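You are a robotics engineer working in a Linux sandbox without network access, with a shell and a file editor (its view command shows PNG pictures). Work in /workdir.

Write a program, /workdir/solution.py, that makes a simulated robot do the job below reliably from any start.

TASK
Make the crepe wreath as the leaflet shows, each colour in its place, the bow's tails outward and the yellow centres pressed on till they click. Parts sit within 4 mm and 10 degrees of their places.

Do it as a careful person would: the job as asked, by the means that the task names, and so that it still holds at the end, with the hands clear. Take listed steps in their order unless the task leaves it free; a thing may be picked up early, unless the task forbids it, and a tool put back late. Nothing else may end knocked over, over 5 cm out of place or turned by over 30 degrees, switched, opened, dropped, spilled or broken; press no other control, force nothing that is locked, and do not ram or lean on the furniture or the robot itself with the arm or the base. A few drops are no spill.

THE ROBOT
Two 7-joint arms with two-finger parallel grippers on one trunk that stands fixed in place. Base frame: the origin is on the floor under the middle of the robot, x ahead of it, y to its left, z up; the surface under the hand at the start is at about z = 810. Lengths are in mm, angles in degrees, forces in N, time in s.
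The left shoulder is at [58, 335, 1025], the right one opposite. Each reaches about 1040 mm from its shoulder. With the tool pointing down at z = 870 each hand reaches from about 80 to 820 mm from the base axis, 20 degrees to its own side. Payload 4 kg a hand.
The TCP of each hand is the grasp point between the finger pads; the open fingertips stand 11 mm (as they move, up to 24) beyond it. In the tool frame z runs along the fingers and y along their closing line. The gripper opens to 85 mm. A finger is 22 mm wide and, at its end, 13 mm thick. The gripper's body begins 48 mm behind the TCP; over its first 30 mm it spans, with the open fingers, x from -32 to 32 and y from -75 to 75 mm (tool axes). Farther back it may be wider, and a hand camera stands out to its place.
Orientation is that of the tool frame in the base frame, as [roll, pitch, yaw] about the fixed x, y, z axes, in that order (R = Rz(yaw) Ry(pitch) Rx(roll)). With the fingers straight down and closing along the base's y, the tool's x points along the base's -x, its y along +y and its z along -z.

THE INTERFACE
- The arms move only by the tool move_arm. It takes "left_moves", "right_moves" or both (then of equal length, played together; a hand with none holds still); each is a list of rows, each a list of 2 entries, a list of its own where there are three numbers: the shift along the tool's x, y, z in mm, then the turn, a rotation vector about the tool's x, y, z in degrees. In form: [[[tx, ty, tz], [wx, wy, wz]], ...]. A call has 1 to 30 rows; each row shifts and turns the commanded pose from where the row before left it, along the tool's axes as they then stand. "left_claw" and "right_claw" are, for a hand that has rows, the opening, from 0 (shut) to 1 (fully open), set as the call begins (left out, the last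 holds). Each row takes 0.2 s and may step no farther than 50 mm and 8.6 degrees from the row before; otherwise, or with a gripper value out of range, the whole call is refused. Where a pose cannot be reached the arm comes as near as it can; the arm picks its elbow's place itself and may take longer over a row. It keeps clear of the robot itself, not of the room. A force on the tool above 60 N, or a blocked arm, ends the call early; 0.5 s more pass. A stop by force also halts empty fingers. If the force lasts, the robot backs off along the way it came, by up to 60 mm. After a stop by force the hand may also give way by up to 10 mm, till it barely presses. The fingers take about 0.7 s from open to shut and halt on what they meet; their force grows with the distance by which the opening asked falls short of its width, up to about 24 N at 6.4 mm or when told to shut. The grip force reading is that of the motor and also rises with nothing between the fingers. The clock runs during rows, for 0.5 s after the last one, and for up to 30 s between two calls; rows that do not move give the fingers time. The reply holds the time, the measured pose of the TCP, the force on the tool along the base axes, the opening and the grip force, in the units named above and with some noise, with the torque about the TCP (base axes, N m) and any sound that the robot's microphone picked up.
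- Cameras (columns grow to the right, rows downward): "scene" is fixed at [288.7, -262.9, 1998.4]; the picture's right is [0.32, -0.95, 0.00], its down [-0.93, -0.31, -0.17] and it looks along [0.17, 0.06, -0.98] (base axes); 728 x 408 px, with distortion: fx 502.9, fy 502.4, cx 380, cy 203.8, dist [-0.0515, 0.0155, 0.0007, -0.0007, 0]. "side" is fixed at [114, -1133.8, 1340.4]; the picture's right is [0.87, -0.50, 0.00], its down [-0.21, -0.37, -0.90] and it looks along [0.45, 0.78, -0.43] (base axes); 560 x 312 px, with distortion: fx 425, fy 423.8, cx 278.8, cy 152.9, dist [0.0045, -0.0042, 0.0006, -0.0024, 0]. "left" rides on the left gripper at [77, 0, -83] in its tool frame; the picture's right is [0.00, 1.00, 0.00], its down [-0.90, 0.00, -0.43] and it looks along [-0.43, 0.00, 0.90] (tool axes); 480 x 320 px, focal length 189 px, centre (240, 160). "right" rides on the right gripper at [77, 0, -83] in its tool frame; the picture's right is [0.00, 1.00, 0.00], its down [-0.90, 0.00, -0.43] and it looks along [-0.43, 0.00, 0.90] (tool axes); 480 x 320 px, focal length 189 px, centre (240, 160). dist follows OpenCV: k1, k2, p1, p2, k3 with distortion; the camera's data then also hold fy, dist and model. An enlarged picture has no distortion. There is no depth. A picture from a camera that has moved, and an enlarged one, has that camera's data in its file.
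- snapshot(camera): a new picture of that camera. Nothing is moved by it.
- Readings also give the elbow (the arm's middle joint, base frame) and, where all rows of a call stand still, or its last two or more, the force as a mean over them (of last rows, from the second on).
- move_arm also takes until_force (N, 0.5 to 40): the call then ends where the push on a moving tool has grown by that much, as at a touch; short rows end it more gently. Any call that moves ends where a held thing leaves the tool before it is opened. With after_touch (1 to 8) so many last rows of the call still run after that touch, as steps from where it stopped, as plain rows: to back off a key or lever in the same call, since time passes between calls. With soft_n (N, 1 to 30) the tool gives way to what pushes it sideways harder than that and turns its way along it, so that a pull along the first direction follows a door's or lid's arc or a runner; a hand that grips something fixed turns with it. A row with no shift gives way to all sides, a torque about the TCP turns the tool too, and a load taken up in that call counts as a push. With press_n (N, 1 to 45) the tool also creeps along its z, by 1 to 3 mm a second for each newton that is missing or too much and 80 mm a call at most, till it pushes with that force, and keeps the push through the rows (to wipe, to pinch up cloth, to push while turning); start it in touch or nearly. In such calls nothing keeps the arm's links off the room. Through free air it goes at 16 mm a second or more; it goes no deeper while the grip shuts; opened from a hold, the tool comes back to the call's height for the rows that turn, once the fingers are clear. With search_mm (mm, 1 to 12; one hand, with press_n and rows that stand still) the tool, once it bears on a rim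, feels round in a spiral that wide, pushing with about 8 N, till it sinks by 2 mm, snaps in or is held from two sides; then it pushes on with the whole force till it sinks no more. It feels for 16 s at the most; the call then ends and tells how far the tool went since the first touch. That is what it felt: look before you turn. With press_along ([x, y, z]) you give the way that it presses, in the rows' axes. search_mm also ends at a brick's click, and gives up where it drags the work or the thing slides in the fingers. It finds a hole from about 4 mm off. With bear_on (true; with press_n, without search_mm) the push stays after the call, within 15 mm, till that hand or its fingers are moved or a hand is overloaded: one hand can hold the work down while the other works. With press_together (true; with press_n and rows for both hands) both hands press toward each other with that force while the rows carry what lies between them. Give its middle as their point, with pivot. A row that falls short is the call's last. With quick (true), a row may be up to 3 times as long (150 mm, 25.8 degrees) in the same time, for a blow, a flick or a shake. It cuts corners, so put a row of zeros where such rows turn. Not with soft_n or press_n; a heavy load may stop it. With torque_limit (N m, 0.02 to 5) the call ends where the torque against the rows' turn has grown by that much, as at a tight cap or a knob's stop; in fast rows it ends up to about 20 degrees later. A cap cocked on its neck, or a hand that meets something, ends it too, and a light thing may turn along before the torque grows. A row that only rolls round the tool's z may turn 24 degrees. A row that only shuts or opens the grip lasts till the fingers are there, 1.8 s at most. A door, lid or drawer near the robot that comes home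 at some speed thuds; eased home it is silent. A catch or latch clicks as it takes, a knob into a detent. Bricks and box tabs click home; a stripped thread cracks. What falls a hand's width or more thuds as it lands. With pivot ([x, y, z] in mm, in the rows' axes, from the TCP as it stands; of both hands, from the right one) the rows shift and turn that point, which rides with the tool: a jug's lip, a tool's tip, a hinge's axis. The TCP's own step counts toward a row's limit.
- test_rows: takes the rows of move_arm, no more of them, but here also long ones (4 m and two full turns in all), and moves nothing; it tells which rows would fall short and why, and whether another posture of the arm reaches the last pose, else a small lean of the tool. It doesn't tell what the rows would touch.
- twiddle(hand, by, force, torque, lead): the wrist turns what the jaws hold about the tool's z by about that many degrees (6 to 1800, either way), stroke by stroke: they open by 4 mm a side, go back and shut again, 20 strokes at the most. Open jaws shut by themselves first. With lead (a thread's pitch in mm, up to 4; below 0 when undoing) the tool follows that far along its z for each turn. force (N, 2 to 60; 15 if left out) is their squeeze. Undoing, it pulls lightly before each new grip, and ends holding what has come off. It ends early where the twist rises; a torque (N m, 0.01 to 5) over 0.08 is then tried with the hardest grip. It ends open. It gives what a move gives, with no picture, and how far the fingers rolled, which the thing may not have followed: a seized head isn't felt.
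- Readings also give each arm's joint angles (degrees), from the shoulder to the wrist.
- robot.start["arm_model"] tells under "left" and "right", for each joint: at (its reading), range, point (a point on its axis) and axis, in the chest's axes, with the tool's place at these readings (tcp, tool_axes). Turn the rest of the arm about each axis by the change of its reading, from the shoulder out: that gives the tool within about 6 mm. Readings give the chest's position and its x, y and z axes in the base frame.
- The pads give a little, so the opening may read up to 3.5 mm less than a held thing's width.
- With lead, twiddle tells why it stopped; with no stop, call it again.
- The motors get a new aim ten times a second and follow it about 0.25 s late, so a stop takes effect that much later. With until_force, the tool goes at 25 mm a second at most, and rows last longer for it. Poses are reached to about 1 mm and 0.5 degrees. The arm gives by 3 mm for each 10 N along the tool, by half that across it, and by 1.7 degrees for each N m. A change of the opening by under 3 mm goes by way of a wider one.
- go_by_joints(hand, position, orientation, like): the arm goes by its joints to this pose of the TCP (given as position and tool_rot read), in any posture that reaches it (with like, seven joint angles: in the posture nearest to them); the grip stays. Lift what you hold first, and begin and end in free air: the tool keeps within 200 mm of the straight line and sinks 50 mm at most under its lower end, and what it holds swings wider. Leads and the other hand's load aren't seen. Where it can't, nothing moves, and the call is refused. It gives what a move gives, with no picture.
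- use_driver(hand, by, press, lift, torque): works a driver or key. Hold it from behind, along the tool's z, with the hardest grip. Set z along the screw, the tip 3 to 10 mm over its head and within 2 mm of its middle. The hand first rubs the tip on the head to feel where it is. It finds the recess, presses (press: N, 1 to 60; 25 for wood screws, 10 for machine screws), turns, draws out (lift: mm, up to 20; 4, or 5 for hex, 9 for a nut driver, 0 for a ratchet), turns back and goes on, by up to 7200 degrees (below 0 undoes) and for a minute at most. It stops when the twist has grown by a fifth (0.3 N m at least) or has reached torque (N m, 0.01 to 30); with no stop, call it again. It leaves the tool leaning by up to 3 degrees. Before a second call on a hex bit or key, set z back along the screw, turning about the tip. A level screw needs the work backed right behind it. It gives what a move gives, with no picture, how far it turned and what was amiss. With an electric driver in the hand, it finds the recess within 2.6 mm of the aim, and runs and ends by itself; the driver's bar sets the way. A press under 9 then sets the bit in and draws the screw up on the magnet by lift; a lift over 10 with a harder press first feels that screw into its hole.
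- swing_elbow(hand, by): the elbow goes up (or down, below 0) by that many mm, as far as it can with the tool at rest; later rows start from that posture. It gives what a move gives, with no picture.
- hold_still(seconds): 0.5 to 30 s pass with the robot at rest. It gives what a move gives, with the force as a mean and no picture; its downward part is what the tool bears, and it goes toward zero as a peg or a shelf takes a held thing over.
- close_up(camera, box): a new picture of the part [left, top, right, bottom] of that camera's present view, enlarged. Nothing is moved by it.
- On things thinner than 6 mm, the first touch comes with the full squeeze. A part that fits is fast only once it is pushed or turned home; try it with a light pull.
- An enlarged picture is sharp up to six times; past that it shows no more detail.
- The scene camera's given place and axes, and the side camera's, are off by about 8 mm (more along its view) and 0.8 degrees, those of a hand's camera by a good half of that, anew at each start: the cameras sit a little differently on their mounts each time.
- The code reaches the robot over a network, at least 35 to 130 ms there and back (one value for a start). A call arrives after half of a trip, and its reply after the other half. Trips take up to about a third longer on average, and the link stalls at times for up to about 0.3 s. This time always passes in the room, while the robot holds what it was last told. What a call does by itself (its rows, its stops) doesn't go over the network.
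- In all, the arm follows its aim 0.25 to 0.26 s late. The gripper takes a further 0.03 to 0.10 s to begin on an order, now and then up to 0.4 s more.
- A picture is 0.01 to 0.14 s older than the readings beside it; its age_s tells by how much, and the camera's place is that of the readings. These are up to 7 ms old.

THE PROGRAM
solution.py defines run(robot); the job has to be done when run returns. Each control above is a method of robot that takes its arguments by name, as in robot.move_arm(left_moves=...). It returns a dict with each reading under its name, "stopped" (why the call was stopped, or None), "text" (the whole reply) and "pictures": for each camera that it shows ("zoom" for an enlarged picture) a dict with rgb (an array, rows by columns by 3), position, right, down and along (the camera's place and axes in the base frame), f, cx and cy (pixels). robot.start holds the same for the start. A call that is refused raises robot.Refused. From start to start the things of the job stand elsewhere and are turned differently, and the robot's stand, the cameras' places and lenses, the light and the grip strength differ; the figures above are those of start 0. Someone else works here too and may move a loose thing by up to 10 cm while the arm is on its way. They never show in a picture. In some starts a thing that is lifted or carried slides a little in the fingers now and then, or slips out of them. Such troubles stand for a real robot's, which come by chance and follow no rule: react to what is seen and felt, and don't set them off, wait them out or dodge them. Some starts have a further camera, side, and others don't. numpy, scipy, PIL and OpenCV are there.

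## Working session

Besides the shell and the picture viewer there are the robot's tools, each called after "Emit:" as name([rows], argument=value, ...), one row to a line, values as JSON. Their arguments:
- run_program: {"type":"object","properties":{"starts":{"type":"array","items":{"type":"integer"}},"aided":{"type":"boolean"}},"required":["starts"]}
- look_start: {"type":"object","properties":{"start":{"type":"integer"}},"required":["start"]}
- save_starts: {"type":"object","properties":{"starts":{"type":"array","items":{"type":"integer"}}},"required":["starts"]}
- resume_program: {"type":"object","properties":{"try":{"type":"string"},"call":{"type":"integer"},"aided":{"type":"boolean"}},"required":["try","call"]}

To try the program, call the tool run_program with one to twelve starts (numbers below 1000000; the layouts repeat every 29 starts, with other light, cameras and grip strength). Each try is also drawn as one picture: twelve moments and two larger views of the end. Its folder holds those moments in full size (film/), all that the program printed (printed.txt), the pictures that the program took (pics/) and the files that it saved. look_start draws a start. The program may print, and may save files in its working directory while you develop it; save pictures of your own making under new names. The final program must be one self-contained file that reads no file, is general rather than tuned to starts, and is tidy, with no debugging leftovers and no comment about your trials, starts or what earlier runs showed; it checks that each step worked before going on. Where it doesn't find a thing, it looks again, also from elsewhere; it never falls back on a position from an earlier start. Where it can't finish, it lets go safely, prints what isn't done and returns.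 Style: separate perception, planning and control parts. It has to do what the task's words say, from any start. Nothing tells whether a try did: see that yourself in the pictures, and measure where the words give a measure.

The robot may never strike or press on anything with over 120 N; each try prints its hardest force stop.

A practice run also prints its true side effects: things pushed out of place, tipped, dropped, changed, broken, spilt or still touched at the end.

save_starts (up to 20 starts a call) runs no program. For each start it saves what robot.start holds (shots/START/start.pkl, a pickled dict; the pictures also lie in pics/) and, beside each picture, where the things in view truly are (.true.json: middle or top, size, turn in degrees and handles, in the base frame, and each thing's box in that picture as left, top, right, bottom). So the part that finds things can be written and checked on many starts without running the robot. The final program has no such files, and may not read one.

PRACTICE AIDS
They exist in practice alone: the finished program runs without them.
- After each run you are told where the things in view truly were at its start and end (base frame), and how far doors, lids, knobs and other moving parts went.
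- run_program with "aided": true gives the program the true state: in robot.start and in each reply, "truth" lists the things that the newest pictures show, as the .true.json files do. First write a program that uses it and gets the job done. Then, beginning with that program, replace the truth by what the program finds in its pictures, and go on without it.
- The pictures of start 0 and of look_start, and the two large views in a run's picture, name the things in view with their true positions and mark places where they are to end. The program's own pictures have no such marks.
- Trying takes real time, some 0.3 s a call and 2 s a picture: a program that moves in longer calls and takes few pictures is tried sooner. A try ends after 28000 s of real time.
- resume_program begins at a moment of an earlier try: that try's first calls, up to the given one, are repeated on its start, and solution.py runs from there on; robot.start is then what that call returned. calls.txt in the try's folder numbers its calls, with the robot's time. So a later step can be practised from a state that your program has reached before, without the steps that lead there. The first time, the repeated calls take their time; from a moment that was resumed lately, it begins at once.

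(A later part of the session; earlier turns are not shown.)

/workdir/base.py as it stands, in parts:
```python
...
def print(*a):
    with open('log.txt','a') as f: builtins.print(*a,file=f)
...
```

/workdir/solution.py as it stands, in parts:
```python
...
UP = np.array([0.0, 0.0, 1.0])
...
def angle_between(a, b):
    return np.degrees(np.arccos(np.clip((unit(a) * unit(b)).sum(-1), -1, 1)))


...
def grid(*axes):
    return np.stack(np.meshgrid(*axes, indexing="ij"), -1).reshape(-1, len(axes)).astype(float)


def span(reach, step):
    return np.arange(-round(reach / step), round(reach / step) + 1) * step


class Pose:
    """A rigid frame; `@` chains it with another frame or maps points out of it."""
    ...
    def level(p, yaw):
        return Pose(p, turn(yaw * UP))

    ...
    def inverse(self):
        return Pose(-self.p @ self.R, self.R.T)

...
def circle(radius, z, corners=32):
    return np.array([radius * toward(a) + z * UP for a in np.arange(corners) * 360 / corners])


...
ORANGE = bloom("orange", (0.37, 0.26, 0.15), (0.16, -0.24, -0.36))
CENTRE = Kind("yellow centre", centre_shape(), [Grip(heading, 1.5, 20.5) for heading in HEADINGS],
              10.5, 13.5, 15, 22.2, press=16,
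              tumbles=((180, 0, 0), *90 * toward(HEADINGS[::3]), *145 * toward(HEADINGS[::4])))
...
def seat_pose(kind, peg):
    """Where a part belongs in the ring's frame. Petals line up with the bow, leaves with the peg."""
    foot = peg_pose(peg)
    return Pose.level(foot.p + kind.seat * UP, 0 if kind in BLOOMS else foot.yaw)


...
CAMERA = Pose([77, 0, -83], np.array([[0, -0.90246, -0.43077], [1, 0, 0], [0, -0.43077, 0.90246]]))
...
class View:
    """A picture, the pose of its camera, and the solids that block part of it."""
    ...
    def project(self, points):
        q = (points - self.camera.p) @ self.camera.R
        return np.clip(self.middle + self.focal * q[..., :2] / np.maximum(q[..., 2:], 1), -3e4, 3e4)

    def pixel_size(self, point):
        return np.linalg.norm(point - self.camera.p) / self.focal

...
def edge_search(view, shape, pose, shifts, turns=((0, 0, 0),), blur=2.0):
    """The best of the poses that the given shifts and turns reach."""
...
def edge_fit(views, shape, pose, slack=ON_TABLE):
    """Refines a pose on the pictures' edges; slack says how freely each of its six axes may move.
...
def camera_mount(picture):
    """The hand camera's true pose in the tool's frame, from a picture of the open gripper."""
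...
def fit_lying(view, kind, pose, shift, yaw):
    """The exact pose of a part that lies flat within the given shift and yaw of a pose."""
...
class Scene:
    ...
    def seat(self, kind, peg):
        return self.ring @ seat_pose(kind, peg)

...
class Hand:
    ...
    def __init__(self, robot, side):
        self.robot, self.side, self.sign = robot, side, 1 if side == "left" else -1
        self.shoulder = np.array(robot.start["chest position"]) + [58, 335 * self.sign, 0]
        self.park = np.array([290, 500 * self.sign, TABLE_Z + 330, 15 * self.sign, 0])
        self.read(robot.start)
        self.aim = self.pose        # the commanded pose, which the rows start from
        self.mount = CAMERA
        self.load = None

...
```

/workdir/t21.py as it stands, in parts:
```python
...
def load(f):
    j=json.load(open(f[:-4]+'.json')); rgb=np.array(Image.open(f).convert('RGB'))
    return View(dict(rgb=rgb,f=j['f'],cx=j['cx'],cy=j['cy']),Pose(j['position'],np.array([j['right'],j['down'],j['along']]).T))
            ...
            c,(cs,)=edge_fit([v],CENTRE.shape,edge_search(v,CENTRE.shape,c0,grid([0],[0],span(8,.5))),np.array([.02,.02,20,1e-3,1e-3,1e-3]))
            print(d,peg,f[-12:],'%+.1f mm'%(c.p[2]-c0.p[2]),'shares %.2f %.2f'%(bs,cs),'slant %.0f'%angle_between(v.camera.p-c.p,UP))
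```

```bash
cd /workdir; cat > t22.py <<'EOF'
import json,glob,numpy as np,cv2
from PIL import Image
from solution import *
np.set_printoptions(suppress=True,precision=1)
def raw(f):
    j=json.load(open(f[:-4]+'.json')); return dict(rgb=np.array(Image.open(f).convert('RGB')),f=j['f'],cx=j['cx'],cy=j['cy']),Pose(j['position'],np.array([j['right'],j['down'],j['along']]).T)
fs=sorted(glob.glob('runs/025_start325/pics/*.png'),key=lambda f:int(f.split('/')[-1].split('_')[0])); fs=[f for f in fs if '000_' not in f]
mounts={}; side=None; S=[]
for i,f in enumerate(fs):
    if 'zoom' not in f: side=f.split('_')[-1][:-4]
    elif i<16 and abs(raw(f)[0]['f']-189*480/260)<25:
        m,sh=camera_mount(raw(f)[0])
        if sh>mounts.get(side,(0,0))[1]: mounts[side]=m,sh
    S.append(side)
print({k:(v[0].p-CAMERA.p,round(v[1],2)) for k,v in mounts.items()})
ring=Pose.level([616,-85,810],-178); tiles=[]
for f,side in list(zip(fs,S))[-11:]:
    pic,cam=raw(f); v=View(pic,cam@CAMERA.inverse()@mounts[side][0]); seat=ring@seat_pose(ORANGE,6)
    u=v.project(seat@circle(35,6))
    if u.min()<0 or u[:,0].max()>480 or u[:,1].max()>320: continue
    b,bs=fit_lying(v,ORANGE,seat,6,12); c0=Pose(b.p+(CENTRE.seat-ORANGE.seat)*UP)
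    c,(cs,)=edge_fit([v],CENTRE.shape,edge_search(v,CENTRE.shape,c0,grid([0],[0],span(8,.5))),np.array([.02,.02,20,1e-3,1e-3,1e-3]))
    print(f[-13:],side,b.p,'%+.1f mm'%(c.p[2]-c0.p[2]),'shares %.2f %.2f'%(bs,cs),'slant %.0f'%angle_between(v.camera.p-c.p,UP),'px %.2f'%v.pixel_size(c.p))
EOF
python t22.py; cmp solution.py runs/025_start351/solution.py && echo "solution.py is the file that ran"
```

```text
{'left': (array([-1.9,  2.7,  0.5]), np.float64(0.97)), 'right': (array([ 0.9,  0.3, -4.2]), np.float64(0.97))}
/531_zoom.png right [551.6  -9.7 833. ] +6.5 mm shares 0.65 0.31 slant 11 px 0.42
/544_zoom.png right [551.9  -9.9 833. ] +1.9 mm shares 0.83 0.74 slant 10 px 0.33
546_right.png right [551.8  -9.6 833. ] -1.7 mm shares 0.88 0.78 slant 4 px 1.53
/547_zoom.png right [551.6  -9.7 833. ] +1.8 mm shares 0.80 0.86 slant 4 px 0.97
/554_zoom.png right [551.6  -9.8 833. ] +3.3 mm shares 0.80 0.68 slant 4 px 0.33
solution.py is the file that ran
```

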